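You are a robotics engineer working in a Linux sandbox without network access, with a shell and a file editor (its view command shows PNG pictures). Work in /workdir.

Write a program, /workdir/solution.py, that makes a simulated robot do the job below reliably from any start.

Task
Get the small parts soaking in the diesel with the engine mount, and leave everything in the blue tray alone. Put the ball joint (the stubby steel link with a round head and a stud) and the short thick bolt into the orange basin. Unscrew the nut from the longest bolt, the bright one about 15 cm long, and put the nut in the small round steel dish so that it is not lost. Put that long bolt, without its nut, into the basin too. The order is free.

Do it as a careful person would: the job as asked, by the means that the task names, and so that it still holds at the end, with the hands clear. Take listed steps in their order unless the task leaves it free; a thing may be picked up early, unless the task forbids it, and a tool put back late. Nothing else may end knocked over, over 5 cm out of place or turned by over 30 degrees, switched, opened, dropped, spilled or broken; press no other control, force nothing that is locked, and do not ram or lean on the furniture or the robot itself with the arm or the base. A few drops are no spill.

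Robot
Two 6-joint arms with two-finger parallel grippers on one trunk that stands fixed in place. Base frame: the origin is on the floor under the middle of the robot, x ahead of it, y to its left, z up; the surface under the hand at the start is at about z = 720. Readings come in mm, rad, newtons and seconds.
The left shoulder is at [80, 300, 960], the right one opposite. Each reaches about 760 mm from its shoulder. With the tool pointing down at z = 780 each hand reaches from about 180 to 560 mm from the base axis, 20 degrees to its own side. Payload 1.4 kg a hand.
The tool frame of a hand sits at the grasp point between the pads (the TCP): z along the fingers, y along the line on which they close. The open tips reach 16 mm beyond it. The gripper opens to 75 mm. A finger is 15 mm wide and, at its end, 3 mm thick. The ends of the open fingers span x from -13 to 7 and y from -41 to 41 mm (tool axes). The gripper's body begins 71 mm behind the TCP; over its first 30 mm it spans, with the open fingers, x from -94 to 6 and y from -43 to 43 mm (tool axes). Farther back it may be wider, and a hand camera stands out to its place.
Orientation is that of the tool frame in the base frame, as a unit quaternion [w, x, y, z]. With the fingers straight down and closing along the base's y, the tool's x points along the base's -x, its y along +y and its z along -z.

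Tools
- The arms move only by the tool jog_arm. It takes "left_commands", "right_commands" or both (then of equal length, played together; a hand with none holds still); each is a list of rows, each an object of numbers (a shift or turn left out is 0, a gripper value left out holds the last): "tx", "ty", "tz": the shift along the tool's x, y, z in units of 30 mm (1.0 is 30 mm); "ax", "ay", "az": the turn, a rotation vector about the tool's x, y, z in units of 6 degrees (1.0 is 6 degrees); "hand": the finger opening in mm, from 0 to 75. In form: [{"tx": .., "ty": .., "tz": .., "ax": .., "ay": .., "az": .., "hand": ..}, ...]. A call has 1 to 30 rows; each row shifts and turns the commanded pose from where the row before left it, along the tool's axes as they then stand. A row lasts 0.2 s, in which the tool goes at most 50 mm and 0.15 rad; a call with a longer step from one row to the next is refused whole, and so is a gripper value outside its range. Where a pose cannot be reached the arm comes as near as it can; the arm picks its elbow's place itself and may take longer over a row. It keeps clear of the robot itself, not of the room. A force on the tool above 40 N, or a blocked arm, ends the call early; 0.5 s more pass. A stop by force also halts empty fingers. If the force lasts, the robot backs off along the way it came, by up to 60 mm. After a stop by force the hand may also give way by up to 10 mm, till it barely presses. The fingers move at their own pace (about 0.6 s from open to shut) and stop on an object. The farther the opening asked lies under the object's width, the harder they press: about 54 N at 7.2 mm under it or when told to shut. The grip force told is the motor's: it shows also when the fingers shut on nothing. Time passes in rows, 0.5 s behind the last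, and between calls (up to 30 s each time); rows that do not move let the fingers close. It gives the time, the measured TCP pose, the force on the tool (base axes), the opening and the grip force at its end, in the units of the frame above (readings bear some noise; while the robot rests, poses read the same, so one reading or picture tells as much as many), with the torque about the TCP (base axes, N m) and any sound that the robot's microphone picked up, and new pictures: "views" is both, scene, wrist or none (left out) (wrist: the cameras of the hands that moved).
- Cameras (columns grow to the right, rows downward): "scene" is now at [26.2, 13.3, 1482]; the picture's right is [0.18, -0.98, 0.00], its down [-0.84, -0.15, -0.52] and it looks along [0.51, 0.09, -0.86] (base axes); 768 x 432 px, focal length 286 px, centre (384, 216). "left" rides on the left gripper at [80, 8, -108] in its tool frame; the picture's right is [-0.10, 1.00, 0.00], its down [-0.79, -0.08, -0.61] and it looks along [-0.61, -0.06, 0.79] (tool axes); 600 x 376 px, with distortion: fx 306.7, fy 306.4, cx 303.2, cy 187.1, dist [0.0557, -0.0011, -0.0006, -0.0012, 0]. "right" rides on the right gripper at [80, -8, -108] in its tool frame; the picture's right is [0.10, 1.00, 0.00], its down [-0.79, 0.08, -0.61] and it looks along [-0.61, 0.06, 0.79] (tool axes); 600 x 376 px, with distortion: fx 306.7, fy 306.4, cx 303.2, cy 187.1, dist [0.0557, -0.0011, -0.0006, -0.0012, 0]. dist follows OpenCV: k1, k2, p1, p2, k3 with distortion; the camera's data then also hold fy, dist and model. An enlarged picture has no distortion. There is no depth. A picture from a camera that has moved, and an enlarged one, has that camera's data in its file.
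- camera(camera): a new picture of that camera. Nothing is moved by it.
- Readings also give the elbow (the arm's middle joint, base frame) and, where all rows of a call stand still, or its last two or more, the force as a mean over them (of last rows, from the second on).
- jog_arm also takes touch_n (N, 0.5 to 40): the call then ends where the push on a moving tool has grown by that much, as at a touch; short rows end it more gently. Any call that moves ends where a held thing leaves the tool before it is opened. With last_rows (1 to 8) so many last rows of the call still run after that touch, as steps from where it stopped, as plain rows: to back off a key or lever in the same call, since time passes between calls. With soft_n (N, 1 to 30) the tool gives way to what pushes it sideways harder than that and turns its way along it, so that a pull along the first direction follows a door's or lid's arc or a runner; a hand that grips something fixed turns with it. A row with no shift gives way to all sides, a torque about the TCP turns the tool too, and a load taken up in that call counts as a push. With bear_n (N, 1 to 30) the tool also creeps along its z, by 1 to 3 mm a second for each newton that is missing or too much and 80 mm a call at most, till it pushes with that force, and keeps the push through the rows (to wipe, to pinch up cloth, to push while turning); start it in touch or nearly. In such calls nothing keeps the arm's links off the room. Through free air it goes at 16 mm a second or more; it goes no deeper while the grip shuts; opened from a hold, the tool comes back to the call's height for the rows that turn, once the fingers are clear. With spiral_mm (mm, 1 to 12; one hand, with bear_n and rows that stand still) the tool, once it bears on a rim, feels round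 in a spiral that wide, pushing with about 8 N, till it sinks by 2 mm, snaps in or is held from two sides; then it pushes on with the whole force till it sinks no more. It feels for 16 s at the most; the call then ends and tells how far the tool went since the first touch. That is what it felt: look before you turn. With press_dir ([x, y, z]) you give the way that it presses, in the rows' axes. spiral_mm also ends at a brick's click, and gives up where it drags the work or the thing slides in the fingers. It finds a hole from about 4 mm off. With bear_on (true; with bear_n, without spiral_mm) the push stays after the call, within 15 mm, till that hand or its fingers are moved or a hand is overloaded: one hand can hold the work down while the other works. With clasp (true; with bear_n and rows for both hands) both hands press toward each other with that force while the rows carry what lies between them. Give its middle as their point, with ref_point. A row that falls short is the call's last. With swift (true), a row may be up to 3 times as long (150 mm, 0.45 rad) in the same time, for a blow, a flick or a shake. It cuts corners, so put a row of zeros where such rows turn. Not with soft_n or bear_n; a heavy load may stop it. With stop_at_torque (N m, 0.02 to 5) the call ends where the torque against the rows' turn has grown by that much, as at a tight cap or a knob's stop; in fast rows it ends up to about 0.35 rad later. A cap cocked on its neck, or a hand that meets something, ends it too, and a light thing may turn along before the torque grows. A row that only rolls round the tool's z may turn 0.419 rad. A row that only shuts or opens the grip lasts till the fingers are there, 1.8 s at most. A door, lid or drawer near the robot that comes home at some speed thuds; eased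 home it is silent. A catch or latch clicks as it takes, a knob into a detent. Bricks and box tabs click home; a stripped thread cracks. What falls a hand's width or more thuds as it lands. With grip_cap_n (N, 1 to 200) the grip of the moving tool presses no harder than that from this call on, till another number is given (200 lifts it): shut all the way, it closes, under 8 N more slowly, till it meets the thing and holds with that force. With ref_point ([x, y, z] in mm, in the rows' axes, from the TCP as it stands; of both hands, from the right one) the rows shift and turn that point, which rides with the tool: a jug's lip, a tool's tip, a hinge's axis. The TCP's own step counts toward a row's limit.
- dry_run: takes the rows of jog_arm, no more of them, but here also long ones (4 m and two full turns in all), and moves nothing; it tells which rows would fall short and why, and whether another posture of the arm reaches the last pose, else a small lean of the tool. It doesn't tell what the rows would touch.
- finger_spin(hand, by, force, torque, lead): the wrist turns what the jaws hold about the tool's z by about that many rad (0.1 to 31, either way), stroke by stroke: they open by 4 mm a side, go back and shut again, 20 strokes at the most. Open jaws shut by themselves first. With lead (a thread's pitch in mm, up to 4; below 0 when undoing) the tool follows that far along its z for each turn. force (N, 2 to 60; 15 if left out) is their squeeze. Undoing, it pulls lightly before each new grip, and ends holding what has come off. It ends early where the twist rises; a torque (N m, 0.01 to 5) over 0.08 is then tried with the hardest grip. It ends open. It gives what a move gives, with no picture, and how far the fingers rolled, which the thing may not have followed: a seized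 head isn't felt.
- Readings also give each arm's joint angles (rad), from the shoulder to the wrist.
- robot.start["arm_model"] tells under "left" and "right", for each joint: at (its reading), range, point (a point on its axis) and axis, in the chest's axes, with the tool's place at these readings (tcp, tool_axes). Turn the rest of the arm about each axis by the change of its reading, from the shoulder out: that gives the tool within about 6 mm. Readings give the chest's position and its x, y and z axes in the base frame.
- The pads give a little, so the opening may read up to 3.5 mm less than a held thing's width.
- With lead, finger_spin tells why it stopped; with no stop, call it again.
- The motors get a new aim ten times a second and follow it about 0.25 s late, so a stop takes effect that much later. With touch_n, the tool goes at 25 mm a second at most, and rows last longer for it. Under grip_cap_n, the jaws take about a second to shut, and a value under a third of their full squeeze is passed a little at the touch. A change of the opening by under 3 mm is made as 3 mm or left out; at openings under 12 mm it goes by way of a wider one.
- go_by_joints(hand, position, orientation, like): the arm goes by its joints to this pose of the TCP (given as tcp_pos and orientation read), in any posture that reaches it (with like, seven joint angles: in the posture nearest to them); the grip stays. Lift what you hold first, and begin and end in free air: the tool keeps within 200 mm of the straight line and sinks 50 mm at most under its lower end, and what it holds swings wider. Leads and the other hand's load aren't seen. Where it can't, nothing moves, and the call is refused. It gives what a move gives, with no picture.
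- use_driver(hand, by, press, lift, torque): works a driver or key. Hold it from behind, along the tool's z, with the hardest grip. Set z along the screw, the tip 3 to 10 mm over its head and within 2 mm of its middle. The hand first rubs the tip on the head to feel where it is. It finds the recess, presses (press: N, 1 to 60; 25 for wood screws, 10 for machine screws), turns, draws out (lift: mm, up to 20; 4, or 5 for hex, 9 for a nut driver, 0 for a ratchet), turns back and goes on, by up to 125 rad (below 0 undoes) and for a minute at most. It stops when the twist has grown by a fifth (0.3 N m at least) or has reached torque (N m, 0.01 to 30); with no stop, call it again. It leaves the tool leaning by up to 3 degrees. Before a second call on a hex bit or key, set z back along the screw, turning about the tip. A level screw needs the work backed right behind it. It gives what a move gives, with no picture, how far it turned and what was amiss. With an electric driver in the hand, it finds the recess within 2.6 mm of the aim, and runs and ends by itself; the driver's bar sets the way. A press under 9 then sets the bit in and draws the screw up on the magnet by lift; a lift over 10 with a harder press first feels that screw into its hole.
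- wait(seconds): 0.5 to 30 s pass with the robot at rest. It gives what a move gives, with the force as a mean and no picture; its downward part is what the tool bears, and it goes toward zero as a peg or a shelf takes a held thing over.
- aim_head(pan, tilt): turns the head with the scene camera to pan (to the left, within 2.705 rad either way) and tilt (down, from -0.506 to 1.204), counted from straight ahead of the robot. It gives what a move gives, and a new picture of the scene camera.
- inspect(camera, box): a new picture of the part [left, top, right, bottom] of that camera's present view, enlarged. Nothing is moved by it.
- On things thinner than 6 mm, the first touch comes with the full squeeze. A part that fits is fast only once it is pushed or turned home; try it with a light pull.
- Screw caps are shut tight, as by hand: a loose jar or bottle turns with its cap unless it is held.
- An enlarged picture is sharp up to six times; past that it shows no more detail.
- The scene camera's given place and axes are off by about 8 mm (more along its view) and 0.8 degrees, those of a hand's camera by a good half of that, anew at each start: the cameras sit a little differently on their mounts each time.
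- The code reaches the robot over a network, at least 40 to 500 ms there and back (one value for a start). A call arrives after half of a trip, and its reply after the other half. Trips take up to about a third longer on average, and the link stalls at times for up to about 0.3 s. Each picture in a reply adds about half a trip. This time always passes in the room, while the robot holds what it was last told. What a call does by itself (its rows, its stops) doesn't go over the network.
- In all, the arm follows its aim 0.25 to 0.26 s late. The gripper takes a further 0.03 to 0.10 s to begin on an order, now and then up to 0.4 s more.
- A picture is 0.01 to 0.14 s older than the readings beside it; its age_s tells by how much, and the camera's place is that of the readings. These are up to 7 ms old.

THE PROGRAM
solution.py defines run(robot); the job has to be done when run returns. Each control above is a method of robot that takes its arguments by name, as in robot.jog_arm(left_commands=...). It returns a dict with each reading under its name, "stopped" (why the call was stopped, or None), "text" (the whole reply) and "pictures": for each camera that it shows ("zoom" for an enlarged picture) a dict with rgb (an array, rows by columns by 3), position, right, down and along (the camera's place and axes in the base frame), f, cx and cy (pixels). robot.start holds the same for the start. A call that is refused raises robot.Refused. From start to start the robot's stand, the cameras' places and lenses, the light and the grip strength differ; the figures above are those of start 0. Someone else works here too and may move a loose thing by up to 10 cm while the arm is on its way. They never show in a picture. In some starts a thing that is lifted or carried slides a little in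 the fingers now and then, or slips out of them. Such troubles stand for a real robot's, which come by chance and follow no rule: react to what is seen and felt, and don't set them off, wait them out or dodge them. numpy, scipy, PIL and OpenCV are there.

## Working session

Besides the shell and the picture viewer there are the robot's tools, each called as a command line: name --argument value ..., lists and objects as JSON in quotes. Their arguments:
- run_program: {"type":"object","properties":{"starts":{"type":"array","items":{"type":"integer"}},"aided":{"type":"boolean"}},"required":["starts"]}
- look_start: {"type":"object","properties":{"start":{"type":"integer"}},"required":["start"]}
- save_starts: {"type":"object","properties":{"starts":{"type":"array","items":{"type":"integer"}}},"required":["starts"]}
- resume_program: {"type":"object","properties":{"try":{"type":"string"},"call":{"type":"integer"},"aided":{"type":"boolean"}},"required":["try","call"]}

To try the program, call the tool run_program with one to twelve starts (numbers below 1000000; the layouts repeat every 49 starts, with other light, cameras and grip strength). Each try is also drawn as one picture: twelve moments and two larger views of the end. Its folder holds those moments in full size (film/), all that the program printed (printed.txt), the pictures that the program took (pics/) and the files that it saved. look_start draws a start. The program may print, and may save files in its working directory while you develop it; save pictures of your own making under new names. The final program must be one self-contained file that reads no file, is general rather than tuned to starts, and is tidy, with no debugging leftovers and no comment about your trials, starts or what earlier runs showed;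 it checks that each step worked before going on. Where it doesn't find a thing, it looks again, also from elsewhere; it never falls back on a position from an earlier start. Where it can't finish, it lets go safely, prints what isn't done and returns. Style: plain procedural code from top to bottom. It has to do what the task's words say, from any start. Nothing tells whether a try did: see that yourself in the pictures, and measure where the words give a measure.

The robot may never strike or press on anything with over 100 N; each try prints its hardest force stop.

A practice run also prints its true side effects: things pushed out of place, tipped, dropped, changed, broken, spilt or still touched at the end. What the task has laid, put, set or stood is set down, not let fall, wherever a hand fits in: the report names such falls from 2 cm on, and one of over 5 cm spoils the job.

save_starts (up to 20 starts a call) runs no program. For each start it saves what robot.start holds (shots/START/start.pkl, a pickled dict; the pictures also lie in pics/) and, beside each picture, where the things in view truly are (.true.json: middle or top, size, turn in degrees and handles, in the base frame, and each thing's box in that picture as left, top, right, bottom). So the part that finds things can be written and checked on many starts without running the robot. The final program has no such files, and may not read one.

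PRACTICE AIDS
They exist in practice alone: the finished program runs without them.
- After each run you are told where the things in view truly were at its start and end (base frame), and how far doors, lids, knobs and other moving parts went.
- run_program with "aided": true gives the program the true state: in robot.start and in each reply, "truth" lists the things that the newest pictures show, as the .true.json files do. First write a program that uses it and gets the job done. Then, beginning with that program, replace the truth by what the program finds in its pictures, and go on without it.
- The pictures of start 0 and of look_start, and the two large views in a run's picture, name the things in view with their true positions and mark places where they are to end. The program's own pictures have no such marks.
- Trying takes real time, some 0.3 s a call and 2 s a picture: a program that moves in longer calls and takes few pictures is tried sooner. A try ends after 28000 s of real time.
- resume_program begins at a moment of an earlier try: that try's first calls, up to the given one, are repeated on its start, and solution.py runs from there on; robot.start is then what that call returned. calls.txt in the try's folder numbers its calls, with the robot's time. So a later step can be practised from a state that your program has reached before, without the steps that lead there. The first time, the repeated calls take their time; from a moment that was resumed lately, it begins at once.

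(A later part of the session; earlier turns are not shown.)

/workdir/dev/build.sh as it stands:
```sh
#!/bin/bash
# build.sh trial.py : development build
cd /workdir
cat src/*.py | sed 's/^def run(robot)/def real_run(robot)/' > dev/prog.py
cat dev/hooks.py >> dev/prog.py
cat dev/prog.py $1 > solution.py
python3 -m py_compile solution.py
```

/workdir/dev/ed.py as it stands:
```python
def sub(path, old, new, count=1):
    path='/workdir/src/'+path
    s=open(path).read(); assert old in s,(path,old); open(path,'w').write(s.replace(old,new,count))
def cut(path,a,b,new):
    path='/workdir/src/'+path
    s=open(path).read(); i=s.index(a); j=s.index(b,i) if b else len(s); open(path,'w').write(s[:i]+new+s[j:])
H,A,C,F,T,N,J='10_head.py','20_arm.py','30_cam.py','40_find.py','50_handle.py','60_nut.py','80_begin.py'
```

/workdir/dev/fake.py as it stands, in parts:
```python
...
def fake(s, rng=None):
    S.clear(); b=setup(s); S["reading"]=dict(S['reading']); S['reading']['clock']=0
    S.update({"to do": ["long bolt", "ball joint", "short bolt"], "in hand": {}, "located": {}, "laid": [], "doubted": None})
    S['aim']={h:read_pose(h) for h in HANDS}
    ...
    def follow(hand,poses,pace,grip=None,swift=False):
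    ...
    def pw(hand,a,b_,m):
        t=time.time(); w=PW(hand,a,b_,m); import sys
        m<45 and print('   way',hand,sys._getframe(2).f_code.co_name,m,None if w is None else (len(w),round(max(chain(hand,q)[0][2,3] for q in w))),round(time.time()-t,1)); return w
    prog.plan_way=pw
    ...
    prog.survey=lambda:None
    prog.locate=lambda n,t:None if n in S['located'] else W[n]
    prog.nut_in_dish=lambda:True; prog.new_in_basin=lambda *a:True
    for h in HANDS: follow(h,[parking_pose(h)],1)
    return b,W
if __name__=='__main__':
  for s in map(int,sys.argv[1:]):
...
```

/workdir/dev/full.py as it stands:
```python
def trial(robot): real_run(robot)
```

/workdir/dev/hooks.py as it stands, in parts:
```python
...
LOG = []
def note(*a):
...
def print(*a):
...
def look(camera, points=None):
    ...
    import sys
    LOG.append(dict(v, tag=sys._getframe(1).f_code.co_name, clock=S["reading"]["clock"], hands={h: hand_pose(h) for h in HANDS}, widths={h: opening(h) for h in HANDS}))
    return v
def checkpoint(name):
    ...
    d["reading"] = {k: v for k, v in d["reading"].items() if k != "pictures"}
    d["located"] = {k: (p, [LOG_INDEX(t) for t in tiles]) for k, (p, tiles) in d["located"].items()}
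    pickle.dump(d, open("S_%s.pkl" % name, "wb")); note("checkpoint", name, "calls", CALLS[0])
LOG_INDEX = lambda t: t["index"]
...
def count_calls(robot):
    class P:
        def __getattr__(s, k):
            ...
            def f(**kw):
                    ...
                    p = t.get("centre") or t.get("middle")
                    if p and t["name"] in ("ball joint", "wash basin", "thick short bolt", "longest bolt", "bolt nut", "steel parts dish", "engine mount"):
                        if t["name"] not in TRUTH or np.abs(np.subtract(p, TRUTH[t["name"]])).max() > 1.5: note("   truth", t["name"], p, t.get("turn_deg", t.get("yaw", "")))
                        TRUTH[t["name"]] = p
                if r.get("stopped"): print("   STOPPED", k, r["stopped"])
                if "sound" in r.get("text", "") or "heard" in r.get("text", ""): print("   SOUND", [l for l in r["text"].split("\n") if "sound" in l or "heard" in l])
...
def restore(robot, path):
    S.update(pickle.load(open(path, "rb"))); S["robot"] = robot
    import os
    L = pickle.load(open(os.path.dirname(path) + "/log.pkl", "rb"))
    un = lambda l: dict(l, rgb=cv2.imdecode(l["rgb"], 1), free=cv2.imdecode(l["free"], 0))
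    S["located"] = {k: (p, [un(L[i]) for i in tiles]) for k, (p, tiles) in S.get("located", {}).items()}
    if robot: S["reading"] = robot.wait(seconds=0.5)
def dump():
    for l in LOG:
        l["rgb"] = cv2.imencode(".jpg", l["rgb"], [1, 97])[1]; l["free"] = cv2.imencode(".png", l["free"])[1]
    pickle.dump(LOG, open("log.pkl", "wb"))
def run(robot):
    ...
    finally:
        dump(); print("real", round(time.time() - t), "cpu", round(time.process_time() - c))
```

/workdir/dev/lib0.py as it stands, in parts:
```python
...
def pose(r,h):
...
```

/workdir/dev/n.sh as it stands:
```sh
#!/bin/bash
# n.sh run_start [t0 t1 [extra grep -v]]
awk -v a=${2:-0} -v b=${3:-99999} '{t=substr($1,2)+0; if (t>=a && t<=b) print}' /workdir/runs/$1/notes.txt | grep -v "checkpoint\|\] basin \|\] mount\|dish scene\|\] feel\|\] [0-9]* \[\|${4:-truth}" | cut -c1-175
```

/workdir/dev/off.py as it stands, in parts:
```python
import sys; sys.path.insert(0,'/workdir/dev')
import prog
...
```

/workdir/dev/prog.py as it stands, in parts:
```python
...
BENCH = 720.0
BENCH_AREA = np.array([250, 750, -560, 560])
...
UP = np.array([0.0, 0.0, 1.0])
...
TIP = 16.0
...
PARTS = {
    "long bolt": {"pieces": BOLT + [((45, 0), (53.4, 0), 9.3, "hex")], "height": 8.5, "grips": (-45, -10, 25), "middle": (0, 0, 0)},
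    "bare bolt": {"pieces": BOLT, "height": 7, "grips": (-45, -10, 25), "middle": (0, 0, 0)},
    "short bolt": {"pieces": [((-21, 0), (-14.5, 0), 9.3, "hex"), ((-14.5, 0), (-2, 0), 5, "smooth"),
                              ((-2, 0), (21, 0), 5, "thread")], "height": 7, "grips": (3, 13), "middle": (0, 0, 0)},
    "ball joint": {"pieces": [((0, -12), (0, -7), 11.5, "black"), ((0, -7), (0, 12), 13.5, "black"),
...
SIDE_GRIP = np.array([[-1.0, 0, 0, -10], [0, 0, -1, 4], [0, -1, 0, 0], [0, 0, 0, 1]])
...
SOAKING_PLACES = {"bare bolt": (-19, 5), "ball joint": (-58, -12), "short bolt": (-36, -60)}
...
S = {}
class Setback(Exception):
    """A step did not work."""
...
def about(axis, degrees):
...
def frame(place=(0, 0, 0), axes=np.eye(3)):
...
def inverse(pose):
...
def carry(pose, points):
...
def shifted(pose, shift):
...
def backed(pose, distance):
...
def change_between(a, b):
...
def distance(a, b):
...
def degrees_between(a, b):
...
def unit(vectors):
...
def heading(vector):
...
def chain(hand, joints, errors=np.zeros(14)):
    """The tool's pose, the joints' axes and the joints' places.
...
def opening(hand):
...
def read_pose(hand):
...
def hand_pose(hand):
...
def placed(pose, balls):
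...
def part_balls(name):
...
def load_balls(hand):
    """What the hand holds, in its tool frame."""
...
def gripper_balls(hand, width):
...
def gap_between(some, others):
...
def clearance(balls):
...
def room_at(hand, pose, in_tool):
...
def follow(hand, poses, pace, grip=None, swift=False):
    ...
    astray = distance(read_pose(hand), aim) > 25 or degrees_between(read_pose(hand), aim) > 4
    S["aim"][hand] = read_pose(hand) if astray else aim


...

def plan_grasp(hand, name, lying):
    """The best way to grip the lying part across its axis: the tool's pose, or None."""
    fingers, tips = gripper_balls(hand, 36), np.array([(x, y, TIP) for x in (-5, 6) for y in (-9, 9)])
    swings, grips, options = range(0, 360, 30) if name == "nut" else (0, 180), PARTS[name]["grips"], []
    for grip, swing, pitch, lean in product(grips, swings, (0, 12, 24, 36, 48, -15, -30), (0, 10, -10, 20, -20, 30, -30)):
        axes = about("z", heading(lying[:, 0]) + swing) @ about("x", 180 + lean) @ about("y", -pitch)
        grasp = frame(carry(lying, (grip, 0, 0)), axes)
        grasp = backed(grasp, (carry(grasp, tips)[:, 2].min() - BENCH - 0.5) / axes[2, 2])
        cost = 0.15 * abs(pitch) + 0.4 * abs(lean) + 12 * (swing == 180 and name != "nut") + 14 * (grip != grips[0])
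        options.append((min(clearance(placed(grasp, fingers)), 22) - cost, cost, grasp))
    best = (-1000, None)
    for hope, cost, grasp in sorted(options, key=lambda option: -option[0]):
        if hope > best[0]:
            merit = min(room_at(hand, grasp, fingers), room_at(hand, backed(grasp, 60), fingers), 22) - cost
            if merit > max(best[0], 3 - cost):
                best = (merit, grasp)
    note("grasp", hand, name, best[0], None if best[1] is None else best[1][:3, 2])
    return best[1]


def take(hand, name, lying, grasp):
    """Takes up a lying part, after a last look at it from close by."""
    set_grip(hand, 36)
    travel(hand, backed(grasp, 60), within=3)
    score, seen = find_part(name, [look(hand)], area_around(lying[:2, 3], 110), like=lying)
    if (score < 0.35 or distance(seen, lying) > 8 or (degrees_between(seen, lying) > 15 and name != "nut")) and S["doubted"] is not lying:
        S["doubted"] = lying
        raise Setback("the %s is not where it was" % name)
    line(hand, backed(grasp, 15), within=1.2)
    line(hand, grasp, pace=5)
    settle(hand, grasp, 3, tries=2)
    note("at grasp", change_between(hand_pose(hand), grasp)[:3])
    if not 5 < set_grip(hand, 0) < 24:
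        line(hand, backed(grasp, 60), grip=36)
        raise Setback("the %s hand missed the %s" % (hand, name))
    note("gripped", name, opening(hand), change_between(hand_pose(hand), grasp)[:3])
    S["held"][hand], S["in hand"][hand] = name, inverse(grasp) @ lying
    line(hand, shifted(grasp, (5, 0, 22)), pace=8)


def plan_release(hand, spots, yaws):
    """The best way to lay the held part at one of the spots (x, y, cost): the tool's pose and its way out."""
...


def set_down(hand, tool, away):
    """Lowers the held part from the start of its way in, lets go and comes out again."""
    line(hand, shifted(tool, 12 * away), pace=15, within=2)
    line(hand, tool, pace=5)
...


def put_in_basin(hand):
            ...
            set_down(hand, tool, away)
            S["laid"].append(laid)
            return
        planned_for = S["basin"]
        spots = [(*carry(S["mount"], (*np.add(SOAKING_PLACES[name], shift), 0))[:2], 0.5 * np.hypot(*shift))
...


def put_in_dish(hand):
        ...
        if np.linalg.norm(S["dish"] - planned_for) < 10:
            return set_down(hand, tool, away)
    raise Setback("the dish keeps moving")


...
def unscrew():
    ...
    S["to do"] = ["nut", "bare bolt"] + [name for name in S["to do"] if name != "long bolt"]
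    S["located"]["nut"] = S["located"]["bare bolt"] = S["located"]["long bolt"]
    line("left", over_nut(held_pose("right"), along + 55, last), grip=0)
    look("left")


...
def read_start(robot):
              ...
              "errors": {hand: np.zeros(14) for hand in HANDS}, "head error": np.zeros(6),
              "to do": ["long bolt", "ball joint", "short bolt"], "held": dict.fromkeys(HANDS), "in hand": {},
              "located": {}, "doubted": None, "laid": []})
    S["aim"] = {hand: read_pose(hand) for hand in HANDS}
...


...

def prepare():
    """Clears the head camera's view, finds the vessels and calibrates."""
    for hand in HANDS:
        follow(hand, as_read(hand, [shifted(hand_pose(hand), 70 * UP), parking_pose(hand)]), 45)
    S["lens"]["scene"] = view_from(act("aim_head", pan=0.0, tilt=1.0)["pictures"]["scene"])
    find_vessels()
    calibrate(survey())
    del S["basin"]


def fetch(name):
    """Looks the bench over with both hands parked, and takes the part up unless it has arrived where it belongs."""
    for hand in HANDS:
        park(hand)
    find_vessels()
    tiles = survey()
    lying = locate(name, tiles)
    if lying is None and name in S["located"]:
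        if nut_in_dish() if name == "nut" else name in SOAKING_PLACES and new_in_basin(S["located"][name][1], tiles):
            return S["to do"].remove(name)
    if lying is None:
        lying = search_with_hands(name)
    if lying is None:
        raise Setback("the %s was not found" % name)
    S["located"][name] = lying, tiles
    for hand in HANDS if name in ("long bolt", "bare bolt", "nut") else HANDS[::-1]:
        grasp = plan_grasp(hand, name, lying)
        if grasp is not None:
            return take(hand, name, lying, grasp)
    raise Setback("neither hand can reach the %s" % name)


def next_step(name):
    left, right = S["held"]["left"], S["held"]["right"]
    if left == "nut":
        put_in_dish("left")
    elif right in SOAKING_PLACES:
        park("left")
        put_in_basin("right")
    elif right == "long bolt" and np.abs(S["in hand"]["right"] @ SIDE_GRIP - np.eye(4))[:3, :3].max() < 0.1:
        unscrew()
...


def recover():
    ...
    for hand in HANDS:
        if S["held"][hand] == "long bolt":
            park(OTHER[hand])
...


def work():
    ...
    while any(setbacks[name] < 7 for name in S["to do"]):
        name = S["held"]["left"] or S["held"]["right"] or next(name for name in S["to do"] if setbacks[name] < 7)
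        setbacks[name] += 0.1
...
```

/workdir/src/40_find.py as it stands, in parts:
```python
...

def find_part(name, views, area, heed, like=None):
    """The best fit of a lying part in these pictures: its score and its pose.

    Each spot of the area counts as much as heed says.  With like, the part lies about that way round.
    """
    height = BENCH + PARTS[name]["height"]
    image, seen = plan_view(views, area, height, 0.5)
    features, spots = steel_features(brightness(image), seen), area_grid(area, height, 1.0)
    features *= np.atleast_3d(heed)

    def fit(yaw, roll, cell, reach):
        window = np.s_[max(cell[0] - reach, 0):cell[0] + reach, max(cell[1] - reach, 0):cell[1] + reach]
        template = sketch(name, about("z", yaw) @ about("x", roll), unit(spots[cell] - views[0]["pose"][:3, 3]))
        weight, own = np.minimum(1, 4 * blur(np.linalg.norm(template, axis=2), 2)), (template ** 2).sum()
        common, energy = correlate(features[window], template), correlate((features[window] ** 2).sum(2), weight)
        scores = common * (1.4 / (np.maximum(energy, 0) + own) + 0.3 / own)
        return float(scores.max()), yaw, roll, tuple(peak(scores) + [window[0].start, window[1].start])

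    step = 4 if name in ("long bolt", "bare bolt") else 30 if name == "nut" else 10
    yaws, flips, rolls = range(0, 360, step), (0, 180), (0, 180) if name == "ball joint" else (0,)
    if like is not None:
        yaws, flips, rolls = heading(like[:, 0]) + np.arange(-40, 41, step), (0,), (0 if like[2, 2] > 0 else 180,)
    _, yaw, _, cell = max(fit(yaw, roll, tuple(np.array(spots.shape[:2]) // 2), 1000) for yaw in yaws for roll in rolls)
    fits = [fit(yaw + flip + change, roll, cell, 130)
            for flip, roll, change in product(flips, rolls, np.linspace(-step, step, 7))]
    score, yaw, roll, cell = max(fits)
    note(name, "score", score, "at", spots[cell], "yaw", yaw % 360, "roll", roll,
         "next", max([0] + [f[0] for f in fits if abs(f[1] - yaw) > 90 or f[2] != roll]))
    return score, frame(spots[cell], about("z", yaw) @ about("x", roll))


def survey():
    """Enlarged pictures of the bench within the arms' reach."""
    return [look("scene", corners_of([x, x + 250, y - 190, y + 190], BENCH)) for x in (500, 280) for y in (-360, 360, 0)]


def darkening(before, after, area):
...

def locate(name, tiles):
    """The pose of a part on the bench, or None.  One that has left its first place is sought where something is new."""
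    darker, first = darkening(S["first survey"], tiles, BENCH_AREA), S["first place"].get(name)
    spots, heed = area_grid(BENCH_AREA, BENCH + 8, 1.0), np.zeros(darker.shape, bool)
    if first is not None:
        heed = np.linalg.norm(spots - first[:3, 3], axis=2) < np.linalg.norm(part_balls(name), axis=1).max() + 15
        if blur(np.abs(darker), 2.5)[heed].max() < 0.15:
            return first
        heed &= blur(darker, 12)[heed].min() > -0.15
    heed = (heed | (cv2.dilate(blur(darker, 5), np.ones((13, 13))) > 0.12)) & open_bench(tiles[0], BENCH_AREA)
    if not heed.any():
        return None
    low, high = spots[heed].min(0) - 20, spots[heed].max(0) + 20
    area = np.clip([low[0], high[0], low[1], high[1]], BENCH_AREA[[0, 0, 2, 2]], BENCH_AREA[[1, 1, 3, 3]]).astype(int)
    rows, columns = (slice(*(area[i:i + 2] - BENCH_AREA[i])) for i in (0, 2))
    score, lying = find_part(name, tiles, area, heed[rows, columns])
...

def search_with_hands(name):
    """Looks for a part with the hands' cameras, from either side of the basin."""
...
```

```bash
cd /workdir; cat > /tmp/e.py <<'E'
import sys; sys.path.insert(0,'/workdir/dev')
from ed import *
cut(F,'def find_part(','def survey(','''def find_part(name, views, area, heed, like=None):
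    """The best fit of a lying part to the heeded spots of a plan view: its score and its pose.

    With like, the part lies about that way round.
    """
    height = BENCH + PARTS[name]["height"]
    image, seen = plan_view(views, area, height, 0.5)
    features, spots = steel_features(brightness(image), seen) * heed[..., None], area_grid(area, height, 1.0)

    def fit(yaw, roll, cell, reach):
        low, high = np.maximum(np.subtract(cell, reach), 0), np.add(cell, reach)
        window = features[low[0]:high[0], low[1]:high[1]]
        template = sketch(name, about("z", yaw) @ about("x", roll), unit(spots[cell] - views[0]["pose"][:3, 3]))
        weight, own = np.minimum(1, 4 * blur(np.linalg.norm(template, axis=2), 2)), (template ** 2).sum()
        common, energy = correlate(window, template), correlate((window ** 2).sum(2), weight)
        scores = common * (1.4 / (np.maximum(energy, 0) + own) + 0.3 / own)
        return float(scores.max()), yaw, roll, tuple(peak(scores) + low)

    step = 4 if name in ("long bolt", "bare bolt") else 30 if name == "nut" else 10
    yaws, flips, rolls = range(0, 360, step), (0, 180), (0, 180) if name == "ball joint" else (0,)
    if like is not None:
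        yaws, flips, rolls = heading(like[:, 0]) + np.arange(-40, 41, step), (0,), (0 if like[2, 2] > 0 else 180,)
    cells = np.argwhere(heed)
    if not len(cells):
        return 0, None
    middle, reach = tuple((cells.min(0) + cells.max(0)) // 2), np.ptp(cells, axis=0) // 2 + 10
    _, yaw, _, cell = max(fit(yaw, roll, middle, reach) for yaw in yaws for roll in rolls)
    fits = [fit(yaw + flip + change, roll, cell, 130)
            for flip, roll, change in product(flips, rolls, np.linspace(-step, step, 7))]
    score, yaw, roll, cell = max(fits)
    note(name, "score", score, "at", spots[cell], "yaw", yaw % 360, "roll", roll,
         "next", max([0] + [f[0] for f in fits if abs(f[1] - yaw) > 90 or f[2] != roll]))
    return score, frame(spots[cell], about("z", yaw) @ about("x", roll))


''')
cut(F,'def locate(','def search_with_hands(','''def locate(name, tiles):
    """The pose of a part on the bench, or None.  It is sought at its first place and wherever something is new."""
    darker = darkening(S["first survey"], tiles, BENCH_AREA)
    heed = np.zeros(darker.shape, np.uint8)
    if name in S["first place"]:
        for x, y, _, radius in placed(S["first place"][name], part_balls(name)):
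            cv2.circle(heed, (int(y - BENCH_AREA[2]), int(x - BENCH_AREA[0])), int(radius) + 8, 1, -1)
        if (blur(np.abs(darker), 2.5) * heed).max() < 0.15:
            return S["first place"][name]
    heed |= cv2.dilate(blur(darker, 5), np.ones((13, 13))) > 0.12
    score, lying = find_part(name, tiles, BENCH_AREA, heed & open_bench(tiles[0], BENCH_AREA))
    return lying if score > 0.33 else None


''')

cut(T,'def plan_grasp(','def plan_release(','''def plan_grasp(hand, name, lying):
    """The best way to grip the lying part across its axis: the tool's pose and the part's pose in it, or None.

    A small part may be taken askew; the closing fingers then turn it straight.
    """
    fingers, tips = gripper_balls(hand, 36), np.array([(x, y, TIP) for x in (-5, 6) for y in (-8, 8)])
    others = [placed(pose, part_balls(other)) for other, pose in S["lying"].items() if other != name]
    skews = {"nut": range(0, 180, 30), "short bolt": (0, 15, -15, 30, -30), "ball joint": (0, 15, -15)}.get(name, (0,))
    grips, options = PARTS[name]["grips"], []
    for grip, swing, skew, pitch, lean in product(grips, (0, 180), skews, (0, 12, 24, 36, 45, 52, -15, -30), range(-30, 31, 10)):
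        straight = frame(carry(lying, (grip, 0, 0)), about("z", skew) @ lying[:3, :3]) @ frame((-grip, 0, 0))
        axes = about("z", heading(straight[:, 0]) + swing) @ about("x", 180 + lean) @ about("y", -pitch)
        grasp = frame(carry(lying, (grip, 0, 0)), axes)
        grasp = backed(grasp, (carry(grasp, tips)[:, 2].min() - BENCH - 1) / axes[2, 2])
        cost = 0.15 * abs(pitch) + 0.5 * abs(lean) + (name != "nut") * (0.2 * abs(skew) + swing / 15) + abs(grip - grips[0]) ** 0.75
        balls = placed(grasp, fingers)
        gap = min(clearance(balls), 20, *[gap_between(balls, other) + 10 for other in others])
        options.append((gap - cost, gap, cost, grasp, straight))
    best = (-1000, None)
    for hope, gap, cost, grasp, straight in sorted(options, key=lambda option: -option[0]):
        if hope > best[0] and gap > 3:
            gap = min(gap, room_at(hand, grasp, fingers), room_at(hand, backed(grasp, 60), fingers))
            if gap > 3 and gap - cost > best[0]:
                best = (gap - cost, (grasp, inverse(grasp) @ straight))
                S["gap"] = gap
    if best[1]: note("grasp", hand, name, "merit", best[0], "gap", S["gap"], "z", best[1][0][:3, 2], "y", best[1][0][:3, 1], "grip", inverse(best[1][1])[:3, 3])
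    return best[1]


def still_there(hand, name, lying):
    """Whether the hand's camera sees the part where the head's camera saw it."""
    view, area = look(hand), area_around(lying[:2, 3], 110)
    score, seen = find_part(name, [view], area, np.ones((220, 220), bool), like=lying)
    aside = np.cross(seen[:3, 3] - lying[:3, 3], unit(lying[:3, 3] - view["pose"][:3, 3]))
    return score > 0.3 and np.linalg.norm(aside) < 7 and (degrees_between(seen, lying) < 18 or name == "nut")


def take(hand, name, grasp, in_hand):
    """Takes up a lying part after a last look at it from close by; that look is overruled if the head sees no change."""
    lying = S["lying"][name]
    set_grip(hand, 36)
    travel(hand, backed(grasp, 60), within=3)
    if distance(lying, S["doubted"]) > 3 and not still_there(hand, name, lying):
        S["doubted"] = lying
        raise Setback("the %s is not where it was" % name)
    above = shifted(grasp, (1.5 + 11 * abs(grasp[2, 1])) * UP)
    line(hand, backed(above, 15), within=1.2)
    line(hand, above, pace=5)
    settle(hand, above, 2.5, tries=2)
    note("above grasp", change_between(hand_pose(hand), above)[:3], S["reading"][hand + "_wrist_force"])
    line(hand, grasp)
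    note("at grasp", change_between(hand_pose(hand), grasp)[:3], S["reading"][hand + "_wrist_force"])
    set_grip(hand, 0)
    note("gripped", name, opening(hand), change_between(hand_pose(hand), grasp)[:3], S["reading"][hand + "_wrist_force"])
    if not 5 < opening(hand) < 24:
        raise Setback("the %s hand missed the %s" % (hand, name))
    S["held"][hand], S["in hand"][hand] = name, in_hand
    del S["lying"][name]
    line(hand, shifted(backed(grasp, 20), 6 * UP), pace=8)


''')
sub(T,'''            S["laid"].append(laid)
            return
''','''            S["laid"].append(laid)
            return S["delivered"].add(name)
''')
sub(T,'''            return set_down(hand, tool, away)
    raise Setback("the dish''','''            set_down(hand, tool, away)
            return S["delivered"].add("nut")
    raise Setback("the dish''')
sub(N,'''    S["located"]["nut"] = S["located"]["bare bolt"] = S["located"]["long bolt"]
''','''    S["first place"].pop("long bolt", None)
''')
sub(J,'''"to do": ["long bolt", "ball joint", "short bolt"], "held": dict.fromkeys(HANDS), "in hand": {},
              "located": {}, "doubted": None, "laid": []})''','''"to do": ["long bolt", "short bolt", "ball joint"], "held": dict.fromkeys(HANDS), "in hand": {},
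              "first place": {}, "lying": {}, "doubted": np.eye(4), "laid": [], "delivered": set()})''')
cut(J,'def prepare(','def next_step(','''def prepare():
    """Clears the head camera's view, calibrates, and notes where the parts lie."""
    for hand in HANDS:
        follow(hand, as_read(hand, [shifted(hand_pose(hand), 70 * UP), parking_pose(hand)]), 45)
    S["lens"]["scene"] = view_from(act("aim_head", pan=0.0, tilt=1.0)["pictures"]["scene"])
    find_vessels()
    tiles = survey()
    calibrate(tiles)
    S["first survey"] = S["last survey"] = tiles = [dict(tile, pose=plain_view("scene")["pose"]) for tile in tiles]
    del S["basin"]
    find_vessels()
    for name in S["to do"]:
        score, lying = find_part(name, tiles, BENCH_AREA, open_bench(tiles[0], BENCH_AREA))
        if score > 0.4:
            S["first place"][name] = S["lying"][name] = lying


def has_arrived(name, tiles):
    return nut_in_dish() if name == "nut" else name in SOAKING_PLACES and new_in_basin(S["last survey"], tiles)


def fetch(name):
    """Looks the bench over with both hands parked, and takes the part up unless it has arrived where it belongs."""
    for hand in HANDS:
        park(hand)
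    find_vessels()
    tiles = survey()
    if name in S["delivered"] and has_arrived(name, tiles):
        return S["to do"].remove(name)
    lying = locate(name, tiles)
    if lying is None and name not in S["lying"] and has_arrived(name, tiles):
        return S["to do"].remove(name)
    if lying is None:
        lying = search_with_hands(name)
    if lying is None:
        raise Setback("the %s was not found" % name)
    S["lying"][name], S["last survey"] = lying, tiles
    for hand in HANDS if name in ("long bolt", "bare bolt", "nut") else HANDS[::-1]:
        plan = plan_grasp(hand, name, lying)
        if plan:
            return take(hand, name, *plan)
    raise Setback("neither hand can reach the %s" % name)


''')
sub(J,'''        if S["held"][hand] == "long bolt":''','''        if S["held"][hand] == "long bolt" or (hand, S["held"][hand]) == ("left", "bare bolt"):''')
sub(J,'''next(name for name in S["to do"] if setbacks[name] < 7)''','''min(S["to do"], key=lambda name: (setbacks[name] + 2) // 4.5)''')
sub(A,'''    S["aim"][hand] = read_pose(hand) if astray else aim
''','''    if astray: note("ASTRAY", hand, change_between(read_pose(hand), aim), S["reading"]["text"][:400])
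    S["aim"][hand] = read_pose(hand) if astray else aim
''')
import re
s=open('/workdir/dev/hooks.py').read()
s=s.replace('''    LOG.append(dict(v, tag=''','''    LOG.append(dict(v, rgb=cv2.imencode(".jpg", v["rgb"], [1, 97])[1], free=cv2.imencode(".png", v["free"])[1], tag=''')
s=s.replace('''    for l in LOG:
        l["rgb"] = cv2.imencode(".jpg", l["rgb"], [1, 97])[1]; l["free"] = cv2.imencode(".png", l["free"])[1]
''','')
s=s.replace('''    d["located"] = {k: (p, [LOG_INDEX(t) for t in tiles]) for k, (p, tiles) in d["located"].items()}
''','''    for k in ("first survey", "last survey"): d[k] = [dict(t, rgb=cv2.imencode(".jpg", t["rgb"], [1, 97])[1], free=cv2.imencode(".png", t["free"])[1]) for t in d[k]]
''')
s=s.replace('''    import os
    L = pickle.load(open(os.path.dirname(path) + "/log.pkl", "rb"))
''','')
s=s.replace('''    S["located"] = {k: (p, [un(L[i]) for i in tiles]) for k, (p, tiles) in S.get("located", {}).items()}
''','''    for k in ("first survey", "last survey"): S[k] = [un(t) for t in S[k]]
''')
s=s.replace('''"cpu", round(time.process_time() - c))''','''"cpu", round(time.process_time() - c), "MB", __import__("resource").getrusage(0).ru_maxrss // 1000)''')
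s=s.replace('''                if r.get("stopped"): print(''','''                for h in HANDS:
                    if h + "_wrist_force" in r and np.linalg.norm(r[h + "_wrist_force"]) > 27: note("   FORCE", h, r[h + "_wrist_force"], sys._getframe(3).f_code.co_name, sys._getframe(4).f_code.co_name)
                if r.get("stopped"): print(''')
s=s.replace('''                    if p and t["name"] in (''','''                    if p and not (t["name"] == "bolt nut" and p[0] > 850) and t["name"] in (''')
open('/workdir/dev/hooks.py','w').write(s)
s=open('/workdir/dev/fake.py').read()
s=s.replace('''["long bolt", "ball joint", "short bolt"], "in hand": {}, "located": {}, "laid": [], "doubted": None}''','''["long bolt", "short bolt", "ball joint"], "in hand": {}, "first place": {}, "laid": [], "doubted": np.eye(4), "delivered": set(), "last survey": None}''')
s=s.replace('''prog.locate=lambda n,t:None if n in S['located'] else W[n]''','''prog.locate=lambda n,t:W[n]; S['lying']=dict(W); prog.still_there=lambda *a:True''')
s=s.replace('''        m<45 and print(''','''        if w is not None and S['held'][hand]:
            P=np.array([carry(chain(hand,q)[0]@S['in hand'][hand],(0,0,0)) for q in w]); print('   load',S['held'][hand],'from edge',round(P[0,0]-b[0]+292),round(P[:,0].min()-b[0]+292),'top',round(P[:,2].max()))
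        m<45 and print(''')
open('/workdir/dev/fake.py','w').write(s)
E
python3 /tmp/e.py; dev/build.sh dev/full.py; python3 dev/fake.py 0 1 2 3 4 5 2>&1 | grep -v "^feel\|^[0-9]* \[\|at grasp\|above grasp\|gripped\|at release\|off after\|passed"
```

```text
----- 0 [ 590. -100.]
grasp left long bolt merit 18.64 gap 18.64 z [ 0.  0. -1.] y [0. 1. 0.] grip [-45.    0.    8.5]
handover 35 [396.24 220.1  830.  ] [0.71 0.71 0.  ] [ 0.  0. -1.]
   load long bolt from edge 79 79 top 834
travel right 45 48 top 1036.93
unscrew at 32 [392. 190. 865.] [-0.12  0.12  0.98] 75
   load long bolt from edge 95 94 top 865
release left nut gap 15 middle [620.  220.  745.6] axis [-0.93  0.13 -0.34] z [ 0.34 -0.05 -0.94] away [-0.34  0.05  0.94]
   load nut from edge 79 77 top 1013
release right bare bolt gap 14.38 middle [ 568.92 -132.17  740.74] axis [-0.5   0.87 -0.03] z [ 0.31  0.14 -0.94] away [-0.31 -0.14  0.94]
   load bare bolt from edge 96 91 top 1016
grasp right short bolt merit 16.4 gap 20 z [ 0.41  0.   -0.91] y [0. 1. 0.] grip [ 7.92  0.   11.06]
release right short bolt gap 15 middle [ 598.82 -189.96  739.45] axis [-0.48  0.84 -0.26] z [ 0.58 -0.38 -0.72] away [-0.58  0.38  0.72]
   load short bolt from edge 34 14 top 963
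grasp right ball joint merit 18.2 gap 20 z [ 0.21  0.   -0.98] y [0. 1. 0.] grip [41.47  0.    6.9 ]
release right ball joint gap 15 middle [ 555.77 -159.39  749.27] axis [ 0.48 -0.84  0.26] z [ 0.31  0.14 -0.94] away [-0.31 -0.14  0.94]
   load ball joint from edge 123 77 top 943
42.13239097595215
----- 1 [640.   0.]
grasp left long bolt merit 18.63 gap 18.63 z [ 0.  0. -1.] y [0. 1. 0.] grip [-45.    0.    8.5]
handover 35 [446.24 320.1  855.  ] [0.71 0.71 0.  ] [ 0.18  0.18 -0.97]
   load long bolt from edge 79 79 top 859
   way right hand_over 35 None 8.6
   way right hand_over 25 (37, 989) 3.3
travel right 25 37 top 989.05
unscrew at 32 [442. 290. 865.] [-0.12  0.12  0.98] 45
   load long bolt from edge 94 7 top 890
release left nut gap 15 middle [670.   320.   745.29] axis [-0.77 -0.03 -0.64] z [ 0.64  0.02 -0.77] away [-0.64 -0.02  0.77]
   load nut from edge 78 77 top 1014
release right bare bolt gap 14.83 middle [618.92 -32.17 742.38] axis [-0.41  0.91 -0.03] z [ 0.47  0.18 -0.87] away [-0.47 -0.18  0.87]
   load bare bolt from edge 93 78 top 1017
grasp right short bolt merit 16.4 gap 20 z [ 0.41  0.   -0.91] y [0. 1. 0.] grip [ 7.92  0.   11.06]
release right short bolt gap 15 middle [648.82 -89.96 739.45] axis [-0.48  0.84 -0.26] z [ 0.58 -0.38 -0.72] away [-0.58  0.38  0.72]
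   load short bolt from edge 33 3 top 924
grasp right ball joint merit 18.2 gap 20 z [ 0.21  0.   -0.98] y [0. 1. 0.] grip [41.47  0.    6.9 ]
release right ball joint gap 15 middle [605.77 -59.39 749.27] axis [ 0.48 -0.84  0.26] z [ 0.31  0.14 -0.94] away [-0.31 -0.14  0.94]
   load ball joint from edge 130 125 top 934
50.90110468864441
----- 2 [590. -50.]
grasp left long bolt merit 18.63 gap 18.63 z [ 0.  0. -1.] y [0. 1. 0.] grip [-45.    0.    8.5]
handover 35 [396.24 270.1  830.  ] [0.71 0.71 0.  ] [ 0.  0. -1.]
   load long bolt from edge 79 79 top 834
   way right hand_over 35 (43, 1000) 2.6
travel right 35 43 top 1000.11
unscrew at 32 [392. 240. 865.] [-0.12  0.12  0.98] 60
   load long bolt from edge 95 94 top 865
release left nut gap 15 middle [620.  270.  745.6] axis [-0.94  0.05 -0.34] z [ 0.34 -0.02 -0.94] away [-0.34  0.02  0.94]
   load nut from edge 79 78 top 1013
release right bare bolt gap 14.39 middle [568.92 -82.17 740.75] axis [-0.5   0.87 -0.03] z [ 0.31  0.14 -0.94] away [-0.31 -0.14  0.94]
   load bare bolt from edge 95 89 top 1036
grasp right short bolt merit 16.4 gap 20 z [ 0.41  0.   -0.91] y [0. 1. 0.] grip [ 7.92  0.   11.06]
release right short bolt gap 15 middle [ 598.82 -139.96  739.45] axis [-0.48  0.84 -0.26] z [ 0.58 -0.38 -0.72] away [-0.58  0.38  0.72]
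   load short bolt from edge 33 11 top 975
grasp right ball joint merit 18.2 gap 20 z [ 0.21  0.   -0.98] y [0. 1. 0.] grip [41.47  0.    6.9 ]
release right ball joint gap 15 middle [ 555.77 -109.39  743.66] axis [ 0.68 -0.68  0.26] z [ 0.04 -0.04 -1.  ] away [-0.04  0.04  1.  ]
   load ball joint from edge 126 86 top 923
44.89721655845642
----- 3 [690. -50.]
grasp left long bolt merit 18.63 gap 18.63 z [ 0.  0. -1.] y [0. 1. 0.] grip [-45.    0.    8.5]
SETBACK there is no place to pass the bolt
1.0768852233886719
----- 4 [ 640. -100.]
grasp left long bolt merit 18.64 gap 18.64 z [ 0.  0. -1.] y [0. 1. 0.] grip [-45.    0.    8.5]
handover 35 [446.24 220.1  855.  ] [0.71 0.71 0.  ] [ 0.18  0.18 -0.97]
   load long bolt from edge 79 79 top 860
   way right hand_over 35 (49, 1115) 1.8
travel right 35 49 top 1115.41
unscrew at 32 [442. 190. 865.] [-0.12  0.12  0.98] 75
   load long bolt from edge 63 0 top 872
release left nut gap 15 middle [670.   220.   745.29] axis [-0.76  0.1  -0.64] z [ 0.64 -0.08 -0.77] away [-0.64  0.08  0.77]
   load nut from edge 83 83 top 983
release right bare bolt gap 14.37 middle [ 618.92 -132.17  740.87] axis [ 0.5  -0.87 -0.03] z [ 0.28  0.2  -0.94] away [-0.28 -0.2   0.94]
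   load bare bolt from edge 105 105 top 1085
grasp right short bolt merit 16.4 gap 20 z [ 0.41  0.   -0.91] y [0. 1. 0.] grip [ 7.92  0.   11.06]
release right short bolt gap 15 middle [ 648.82 -189.96  739.45] axis [-0.48  0.84 -0.26] z [ 0.58 -0.38 -0.72] away [-0.58  0.38  0.72]
   load short bolt from edge 33 5 top 933
grasp right ball joint merit 18.2 gap 20 z [ 0.21  0.   -0.98] y [0. 1. 0.] grip [41.47  0.    6.9 ]
release right ball joint gap 14.99 middle [ 605.77 -159.39  750.38] axis [0.   0.97 0.26] z [ 0.17  0.05 -0.98] away [-0.17 -0.05  0.98]
   load ball joint from edge 130 125 top 924
29.50373673439026
----- 5 [640. -50.]
grasp left long bolt merit 18.63 gap 18.63 z [ 0.  0. -1.] y [0. 1. 0.] grip [-45.    0.    8.5]
handover 35 [446.24 270.1  855.  ] [0.71 0.71 0.  ] [ 0.18  0.18 -0.97]
   load long bolt from edge 79 79 top 859
   way right hand_over 35 (46, 1039) 4.0
travel right 35 46 top 1038.53
unscrew at 32 [442. 240. 865.] [-0.12  0.12  0.98] 60
   load long bolt from edge 94 17 top 887
release left nut gap 15 middle [670.   270.   745.29] axis [-0.77  0.04 -0.64] z [ 0.64 -0.03 -0.77] away [-0.64  0.03  0.77]
   load nut from edge 78 76 top 1013
release right bare bolt gap 14.38 middle [618.92 -82.17 740.72] axis [-0.5   0.87 -0.03] z [ 0.31  0.14 -0.94] away [-0.31 -0.14  0.94]
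   load bare bolt from edge 96 87 top 1046
grasp right short bolt merit 16.4 gap 20 z [ 0.41  0.   -0.91] y [0. 1. 0.] grip [ 7.92  0.   11.06]
release right short bolt gap 15 middle [ 648.82 -139.96  739.45] axis [-0.48  0.84 -0.26] z [ 0.58 -0.38 -0.72] away [-0.58  0.38  0.72]
   load short bolt from edge 33 5 top 943
grasp right ball joint merit 18.2 gap 20 z [ 0.21  0.   -0.98] y [0. 1. 0.] grip [41.47  0.    6.9 ]
release right ball joint gap 15 middle [ 605.77 -109.39  749.27] axis [ 0.48 -0.84  0.26] z [ 0.31  0.14 -0.94] away [-0.31 -0.14  0.94]
   load ball joint from edge 128 116 top 952
33.09757709503174
```

```bash
cd /workdir; cat > dev/h1.py <<'E'
from fake import *
b,W=fake(int(sys.argv[1])); next_step('long bolt')
giving = np.vstack([gripper_balls("left", 36), load_balls("left")]); taking=gripper_balls("right", 60)
for (x, y), height, yaw in product([(x,y) for x in (-228,-198,-168) for y in (330,290,250,210)], (830, 855, 880,905), (135, 150,165)):
    bolt = frame((*(S["basin"] + [x, y]), height), about("z", yaw)); right=bolt@SIDE_GRIP
    g=room_at("right", right, taking)
    if g>10:
        out=[]
        for lean in (0,15,30):
            left=bolt @ frame(axes=about("x", lean)) @ inverse(S["in hand"]["left"])
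            out.append([round(room_at("left", pose, giving)) for pose in (left, backed(left, 50), shifted(left, 110 * right[:3, 2]),shifted(left, 80 * right[:3, 2]))])
        print(x,y,height,yaw,round(g),out)
E
python3 dev/h1.py 3
```

```text
grasp left long bolt merit 18.63 gap 18.63 z [ 0.  0. -1.] y [0. 1. 0.] grip [-45.    0.    8.5]
above grasp [-0.01 -0.02 -0.07] [0.1, 0.5, -0.1]
at grasp [-0.01 -0.02 -0.07] [0.1, 0.5, -0.1]
gripped long bolt 8.4 [-0.01 -0.02 -0.07] [0.1, 0.5, -0.1]
-228 330 830 135 55 [[54, 92, -1000, -1000], [-1000, -1000, -1000, -1000], [-1000, -1000, -1000, -1000]]
-228 330 830 150 30 [[56, 93, -1000, -1000], [-1000, -1000, -1000, -1000], [-1000, -1000, -1000, -1000]]
-228 330 830 165 12 [[68, 101, -1000, 117], [85, -1000, -1000, -1000], [-1000, -1000, -1000, -1000]]
-228 330 855 135 59 [[72, 110, -1000, -1000], [-1000, -1000, -1000, -1000], [-1000, -1000, -1000, -1000]]
-228 330 855 150 27 [[73, -1000, -1000, -1000], [-1000, -1000, -1000, -1000], [-1000, -1000, -1000, -1000]]
-228 330 880 135 64 [[92, -1000, -1000, -1000], [-1000, -1000, -1000, -1000], [-1000, -1000, -1000, -1000]]
-228 330 880 150 35 [[93, -1000, -1000, -1000], [-1000, -1000, -1000, -1000], [-1000, -1000, -1000, -1000]]
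-228 330 880 165 19 [[101, -1000, -1000, -1000], [-1000, -1000, -1000, -1000], [-1000, -1000, -1000, -1000]]
-228 330 905 135 75 [[110, -1000, -1000, -1000], [-1000, -1000, -1000, -1000], [-1000, -1000, -1000, -1000]]
-228 330 905 150 51 [[-1000, -1000, -1000, -1000], [-1000, -1000, -1000, -1000], [-1000, -1000, -1000, -1000]]
-228 330 905 165 39 [[-1000, -1000, -1000, -1000], [-1000, -1000, -1000, -1000], [-1000, -1000, -1000, -1000]]
-228 290 830 135 40 [[33, 70, -1000, -1000], [-1000, -1000, -1000, -1000], [-1000, -1000, -1000, -1000]]
-228 290 855 135 38 [[55, -1000, -1000, -1000], [-1000, -1000, -1000, -1000], [-1000, -1000, -1000, -1000]]
-228 290 880 135 45 [[70, -1000, -1000, -1000], [-1000, -1000, -1000, -1000], [-1000, -1000, -1000, -1000]]
-228 290 880 150 16 [[73, -1000, -1000, -1000], [-1000, -1000, -1000, -1000], [-1000, -1000, -1000, -1000]]
-228 290 905 135 58 [[-1000, -1000, -1000, -1000], [-1000, -1000, -1000, -1000], [-1000, -1000, -1000, -1000]]
-228 290 905 150 36 [[-1000, -1000, -1000, -1000], [-1000, -1000, -1000, -1000], [-1000, -1000, -1000, -1000]]
-228 290 905 165 29 [[-1000, -1000, -1000, -1000], [-1000, -1000, -1000, -1000], [-1000, -1000, -1000, -1000]]
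-228 250 830 135 24 [[18, 41, -1000, -1000], [-1000, -1000, -1000, -1000], [-1000, -1000, -1000, -1000]]
-228 250 855 135 21 [[36, -1000, -1000, -1000], [-1000, -1000, -1000, -1000], [-1000, -1000, -1000, -1000]]
-228 250 880 135 30 [[41, -1000, -1000, -1000], [-1000, -1000, -1000, -1000], [-1000, -1000, -1000, -1000]]
-228 250 905 135 46 [[-1000, -1000, -1000, -1000], [-1000, -1000, -1000, -1000], [-1000, -1000, -1000, -1000]]
-228 250 905 150 30 [[-1000, -1000, -1000, -1000], [-1000, -1000, -1000, -1000], [-1000, -1000, -1000, -1000]]
-228 250 905 165 32 [[-1000, -1000, -1000, -1000], [-1000, -1000, -1000, -1000], [-1000, -1000, -1000, -1000]]
-228 210 830 135 14 [[0, -1000, -1000, -1000], [-1000, -1000, -1000, -1000], [-1000, -1000, -1000, -1000]]
-228 210 880 135 20 [[-1000, -1000, -1000, -1000], [-1000, -1000, -1000, -1000], [-1000, -1000, -1000, -1000]]
-228 210 905 135 40 [[-1000, -1000, -1000, -1000], [-1000, -1000, -1000, -1000], [-1000, -1000, -1000, -1000]]
-228 210 905 150 29 [[-1000, -1000, -1000, -1000], [-1000, -1000, -1000, -1000], [-1000, -1000, -1000, -1000]]
-228 210 905 165 33 [[-1000, -1000, -1000, -1000], [-1000, -1000, -1000, -1000], [-1000, -1000, -1000, -1000]]
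-198 330 830 135 38 [[42, -1000, -1000, -1000], [-1000, -1000, -1000, -1000], [-1000, -1000, -1000, -1000]]
-198 330 830 150 10 [[-1000, -1000, -1000, -1000], [-1000, -1000, -1000, -1000], [-1000, -1000, -1000, -1000]]
-198 330 855 135 35 [[62, -1000, -1000, -1000], [-1000, -1000, -1000, -1000], [-1000, -1000, -1000, -1000]]
-198 330 880 135 42 [[-1000, -1000, -1000, -1000], [-1000, -1000, -1000, -1000], [-1000, -1000, -1000, -1000]]
-198 330 880 150 18 [[-1000, -1000, -1000, -1000], [-1000, -1000, -1000, -1000], [-1000, -1000, -1000, -1000]]
-198 330 905 135 56 [[-1000, -1000, -1000, -1000], [-1000, -1000, -1000, -1000], [-1000, -1000, -1000, -1000]]
-198 330 905 150 38 [[-1000, -1000, -1000, -1000], [-1000, -1000, -1000, -1000], [-1000, -1000, -1000, -1000]]
-198 330 905 165 31 [[-1000, -1000, -1000, -1000], [-1000, -1000, -1000, -1000], [-1000, -1000, -1000, -1000]]
-198 290 830 135 16 [[24, -1000, -1000, -1000], [-1000, -1000, -1000, -1000], [-1000, -1000, -1000, -1000]]
-198 290 855 135 12 [[-1000, -1000, -1000, -1000], [-1000, -1000, -1000, -1000], [-1000, -1000, -1000, -1000]]
-198 290 880 135 22 [[-1000, -1000, -1000, -1000], [-1000, -1000, -1000, -1000], [-1000, -1000, -1000, -1000]]
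-198 290 905 135 41 [[-1000, -1000, -1000, -1000], [-1000, -1000, -1000, -1000], [-1000, -1000, -1000, -1000]]
-198 290 905 150 29 [[-1000, -1000, -1000, -1000], [-1000, -1000, -1000, -1000], [-1000, -1000, -1000, -1000]]
-198 290 905 165 31 [[-1000, -1000, -1000, -1000], [-1000, -1000, -1000, -1000], [-1000, -1000, -1000, -1000]]
-198 250 905 135 32 [[-1000, -1000, -1000, -1000], [-1000, -1000, -1000, -1000], [-1000, -1000, -1000, -1000]]
-198 250 905 150 31 [[-1000, -1000, -1000, -1000], [-1000, -1000, -1000, -1000], [-1000, -1000, -1000, -1000]]
-198 250 905 165 33 [[-1000, -1000, -1000, -1000], [-1000, -1000, -1000, -1000], [-1000, -1000, -1000, -1000]]
-198 210 905 135 29 [[-1000, -1000, -1000, -1000], [-1000, -1000, -1000, -1000], [-1000, -1000, -1000, -1000]]
-198 210 905 150 33 [[-1000, -1000, -1000, -1000], [-1000, -1000, -1000, -1000], [-1000, -1000, -1000, -1000]]
-198 210 905 165 19 [[-1000, -1000, -1000, -1000], [-1000, -1000, -1000, -1000], [-1000, -1000, -1000, -1000]]
-168 330 830 135 17 [[-1000, -1000, -1000, -1000], [-1000, -1000, -1000, -1000], [-1000, -1000, -1000, -1000]]
-168 330 855 135 13 [[-1000, -1000, -1000, -1000], [-1000, -1000, -1000, -1000], [-1000, -1000, -1000, -1000]]
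-168 330 880 135 23 [[-1000, -1000, -1000, -1000], [-1000, -1000, -1000, -1000], [-1000, -1000, -1000, -1000]]
-168 330 905 135 41 [[-1000, -1000, -1000, -1000], [-1000, -1000, -1000, -1000], [-1000, -1000, -1000, -1000]]
-168 330 905 150 30 [[-1000, -1000, -1000, -1000], [-1000, -1000, -1000, -1000], [-1000, -1000, -1000, -1000]]
-168 330 905 165 29 [[-1000, -1000, -1000, -1000], [-1000, -1000, -1000, -1000], [-1000, -1000, -1000, -1000]]
-168 290 905 135 31 [[-1000, -1000, -1000, -1000], [-1000, -1000, -1000, -1000], [-1000, -1000, -1000, -1000]]
-168 290 905 150 32 [[-1000, -1000, -1000, -1000], [-1000, -1000, -1000, -1000], [-1000, -1000, -1000, -1000]]
-168 290 905 165 33 [[-1000, -1000, -1000, -1000], [-1000, -1000, -1000, -1000], [-1000, -1000, -1000, -1000]]
-168 250 905 135 29 [[-1000, -1000, -1000, -1000], [-1000, -1000, -1000, -1000], [-1000, -1000, -1000, -1000]]
-168 250 905 150 33 [[-1000, -1000, -1000, -1000], [-1000, -1000, -1000, -1000], [-1000, -1000, -1000, -1000]]
-168 250 905 165 18 [[-1000, -1000, -1000, -1000], [-1000, -1000, -1000, -1000], [-1000, -1000, -1000, -1000]]
-168 210 905 135 31 [[-1000, -1000, -1000, -1000], [-1000, -1000, -1000, -1000], [-1000, -1000, -1000, -1000]]
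-168 210 905 150 15 [[-1000, -1000, -1000, -1000], [-1000, -1000, -1000, -1000], [-1000, -1000, -1000, -1000]]
```

```bash
cd /workdir; dev/n.sh 020_start7 180 400 "truth [^l]" | cut -c1-200 | head -70; grep -l "left the tool" runs/*/notes.txt runs/*/printed.txt
```

```text
[186] at grasp [ 1.05 -0.37 -0.59]
[188] gripped long bolt 8.3 [-0.08 -0.28 -1.24]
[188]    truth longest bolt [426.0, 270.0, 738.0] -90.0
[189] handover 35 [446.24 320.1  830.  ] [0.71 0.71 0.  ] [ 0.15 -0.15 -0.98]
[189]    truth longest bolt [466.0, 340.0, 728.0] 80.0
[189] !!    STOPPED jog_arm stopped in row 9 (left hand): the held thing left the tool; the commanded pose is now the measured one
[194] !! the left hand was stopped: stopped in row 9 (left hand): the held thing left the tool; the commanded pose is now the measured one
[198] !! the long bolt has slipped from the left hand
[204] long bolt score 0.76 at [467.  340.  728.5] yaw 172.0 roll 0 next 0.69
[204] grasp left long bolt 22.0 [ 0.  0. -1.]
[247] long bolt score 0.7 at [471.  339.  728.5] yaw 170.67 roll 0 next 0
[261] at grasp [-0.39 -0.   -0.31]
[262] gripped long bolt 8.3 [ 1.2   0.8  -0.29]
[262]    truth longest bolt [470.0, 339.0, 742.0] 81.0
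[264] handover 35 [446.24 320.1  830.  ] [0.71 0.71 0.  ] [ 0.  0. -1.]
[264]    truth longest bolt [501.0, 381.0, 728.0] 75.0
[264] !!    STOPPED jog_arm stopped in row 9 (left hand): the held thing left the tool; the commanded pose is now the measured one
[270] !! the left hand was stopped: stopped in row 9 (left hand): the held thing left the tool; the commanded pose is now the measured one
[273] !! the long bolt has slipped from the left hand
[279] long bolt score 0.69 at [502.  381.  728.5] yaw 166.67 roll 0 next 0.59
[279] grasp left long bolt 18.4 [ 0.4  -0.09 -0.91]
[320] long bolt score 0.67 at [505.  379.  728.5] yaw 165.33 roll 0 next 0
[329] at grasp [ 1.01  0.51 -0.72]
[331] gripped long bolt 8.3 [-1.97  0.45 -1.04]
[331]    truth longest bolt [496.0, 380.0, 733.0] 77.0
[333] handover 35 [446.24 320.1  830.  ] [0.71 0.71 0.  ] [ 0.29 -0.29 -0.91]
[333]    truth longest bolt [517.0, 405.0, 825.0] 45.0
[339]    truth longest bolt [515.0, 407.0, 825.0] 45.0
[340]    truth longest bolt [518.0, 407.0, 828.0] 45.0
[343] travel right 45 43 top 1146.6
[361]    truth longest bolt [442.0, 335.0, 825.0] 46.0
[364]    truth longest bolt [440.0, 333.0, 827.0] 45.0
[369] passed 8.3 [-1.05 -0.23  2.02]
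[369]    truth longest bolt [441.0, 333.0, 824.0] 45.0
[371] unscrew at 32 [442. 290. 865.] [-0.12  0.12  0.98] 45
[376]    truth longest bolt [439.0, 288.0, 833.0] 45.0
[383]    truth longest bolt [442.0, 291.0, 861.0] 45.0
[384]    truth longest bolt [442.0, 291.0, 863.0] 45.0
[386]    truth longest bolt [442.0, 291.0, 868.0] 45.0
runs/020_start7/notes.txt
runs/019_start0/printed.txt
```

```bash
cd /workdir; grep -n -B8 -A12 "left the tool" runs/019_start0/printed.txt | cut -c1-190 | head -60; tail -n 12 runs/020_start7/notes.txt | cut -c1-150
```

```text
6-[97] dish scene [619 220] 0.69
7-[97] checkpoint cal calls 55
8-[97] long bolt score 0.89 at [377.  171.  728.5] yaw 180.0 roll 0 next 0.83
9-[97] grasp left long bolt 20.2 [ 0.21  0.   -0.98]
10-[136] long bolt score 0.71 at [380.  170.  728.5] yaw 180.0 roll 0 next 0
11-[144] gripped long bolt 8.4 [-1.21 -0.2  -0.34]
12-[145] checkpoint s72 calls 72
13-[145] handover 35 [396.24 221.1  830.  ] [0.71 0.71 0.  ] [ 0.15 -0.15 -0.98]
14:   STOPPED jog_arm stopped in row 11 (left hand): the held thing left the tool; the commanded pose is now the measured one
15:the left hand was stopped: stopped in row 11 (left hand): the held thing left the tool; the commanded pose is now the measured one
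16-not done ['long bolt', 'ball joint', 'short bolt']
17-real 232 cpu 48
[858] basin [640   0] 0.77 0.62
[858] dish scene [666 319] 0.65
[858] nut score 0.11 at [466. 370. 725.] yaw 160.0 roll 0 next 0.11
[858] dark in dish 0.79
[858] checkpoint s341 calls 341
[858] basin [640   0] 0.77 0.62
[858] dish scene [666 319] 0.65
[858] bare bolt score 0.08 at [468. 380. 727.] yaw 286.67 roll 0 next 0.07
[858] new in basin 5361
[858] checkpoint s350 calls 350
[858] basin [640   0] 0.77 0.62
[858] dish scene [666 319] 0.65
```

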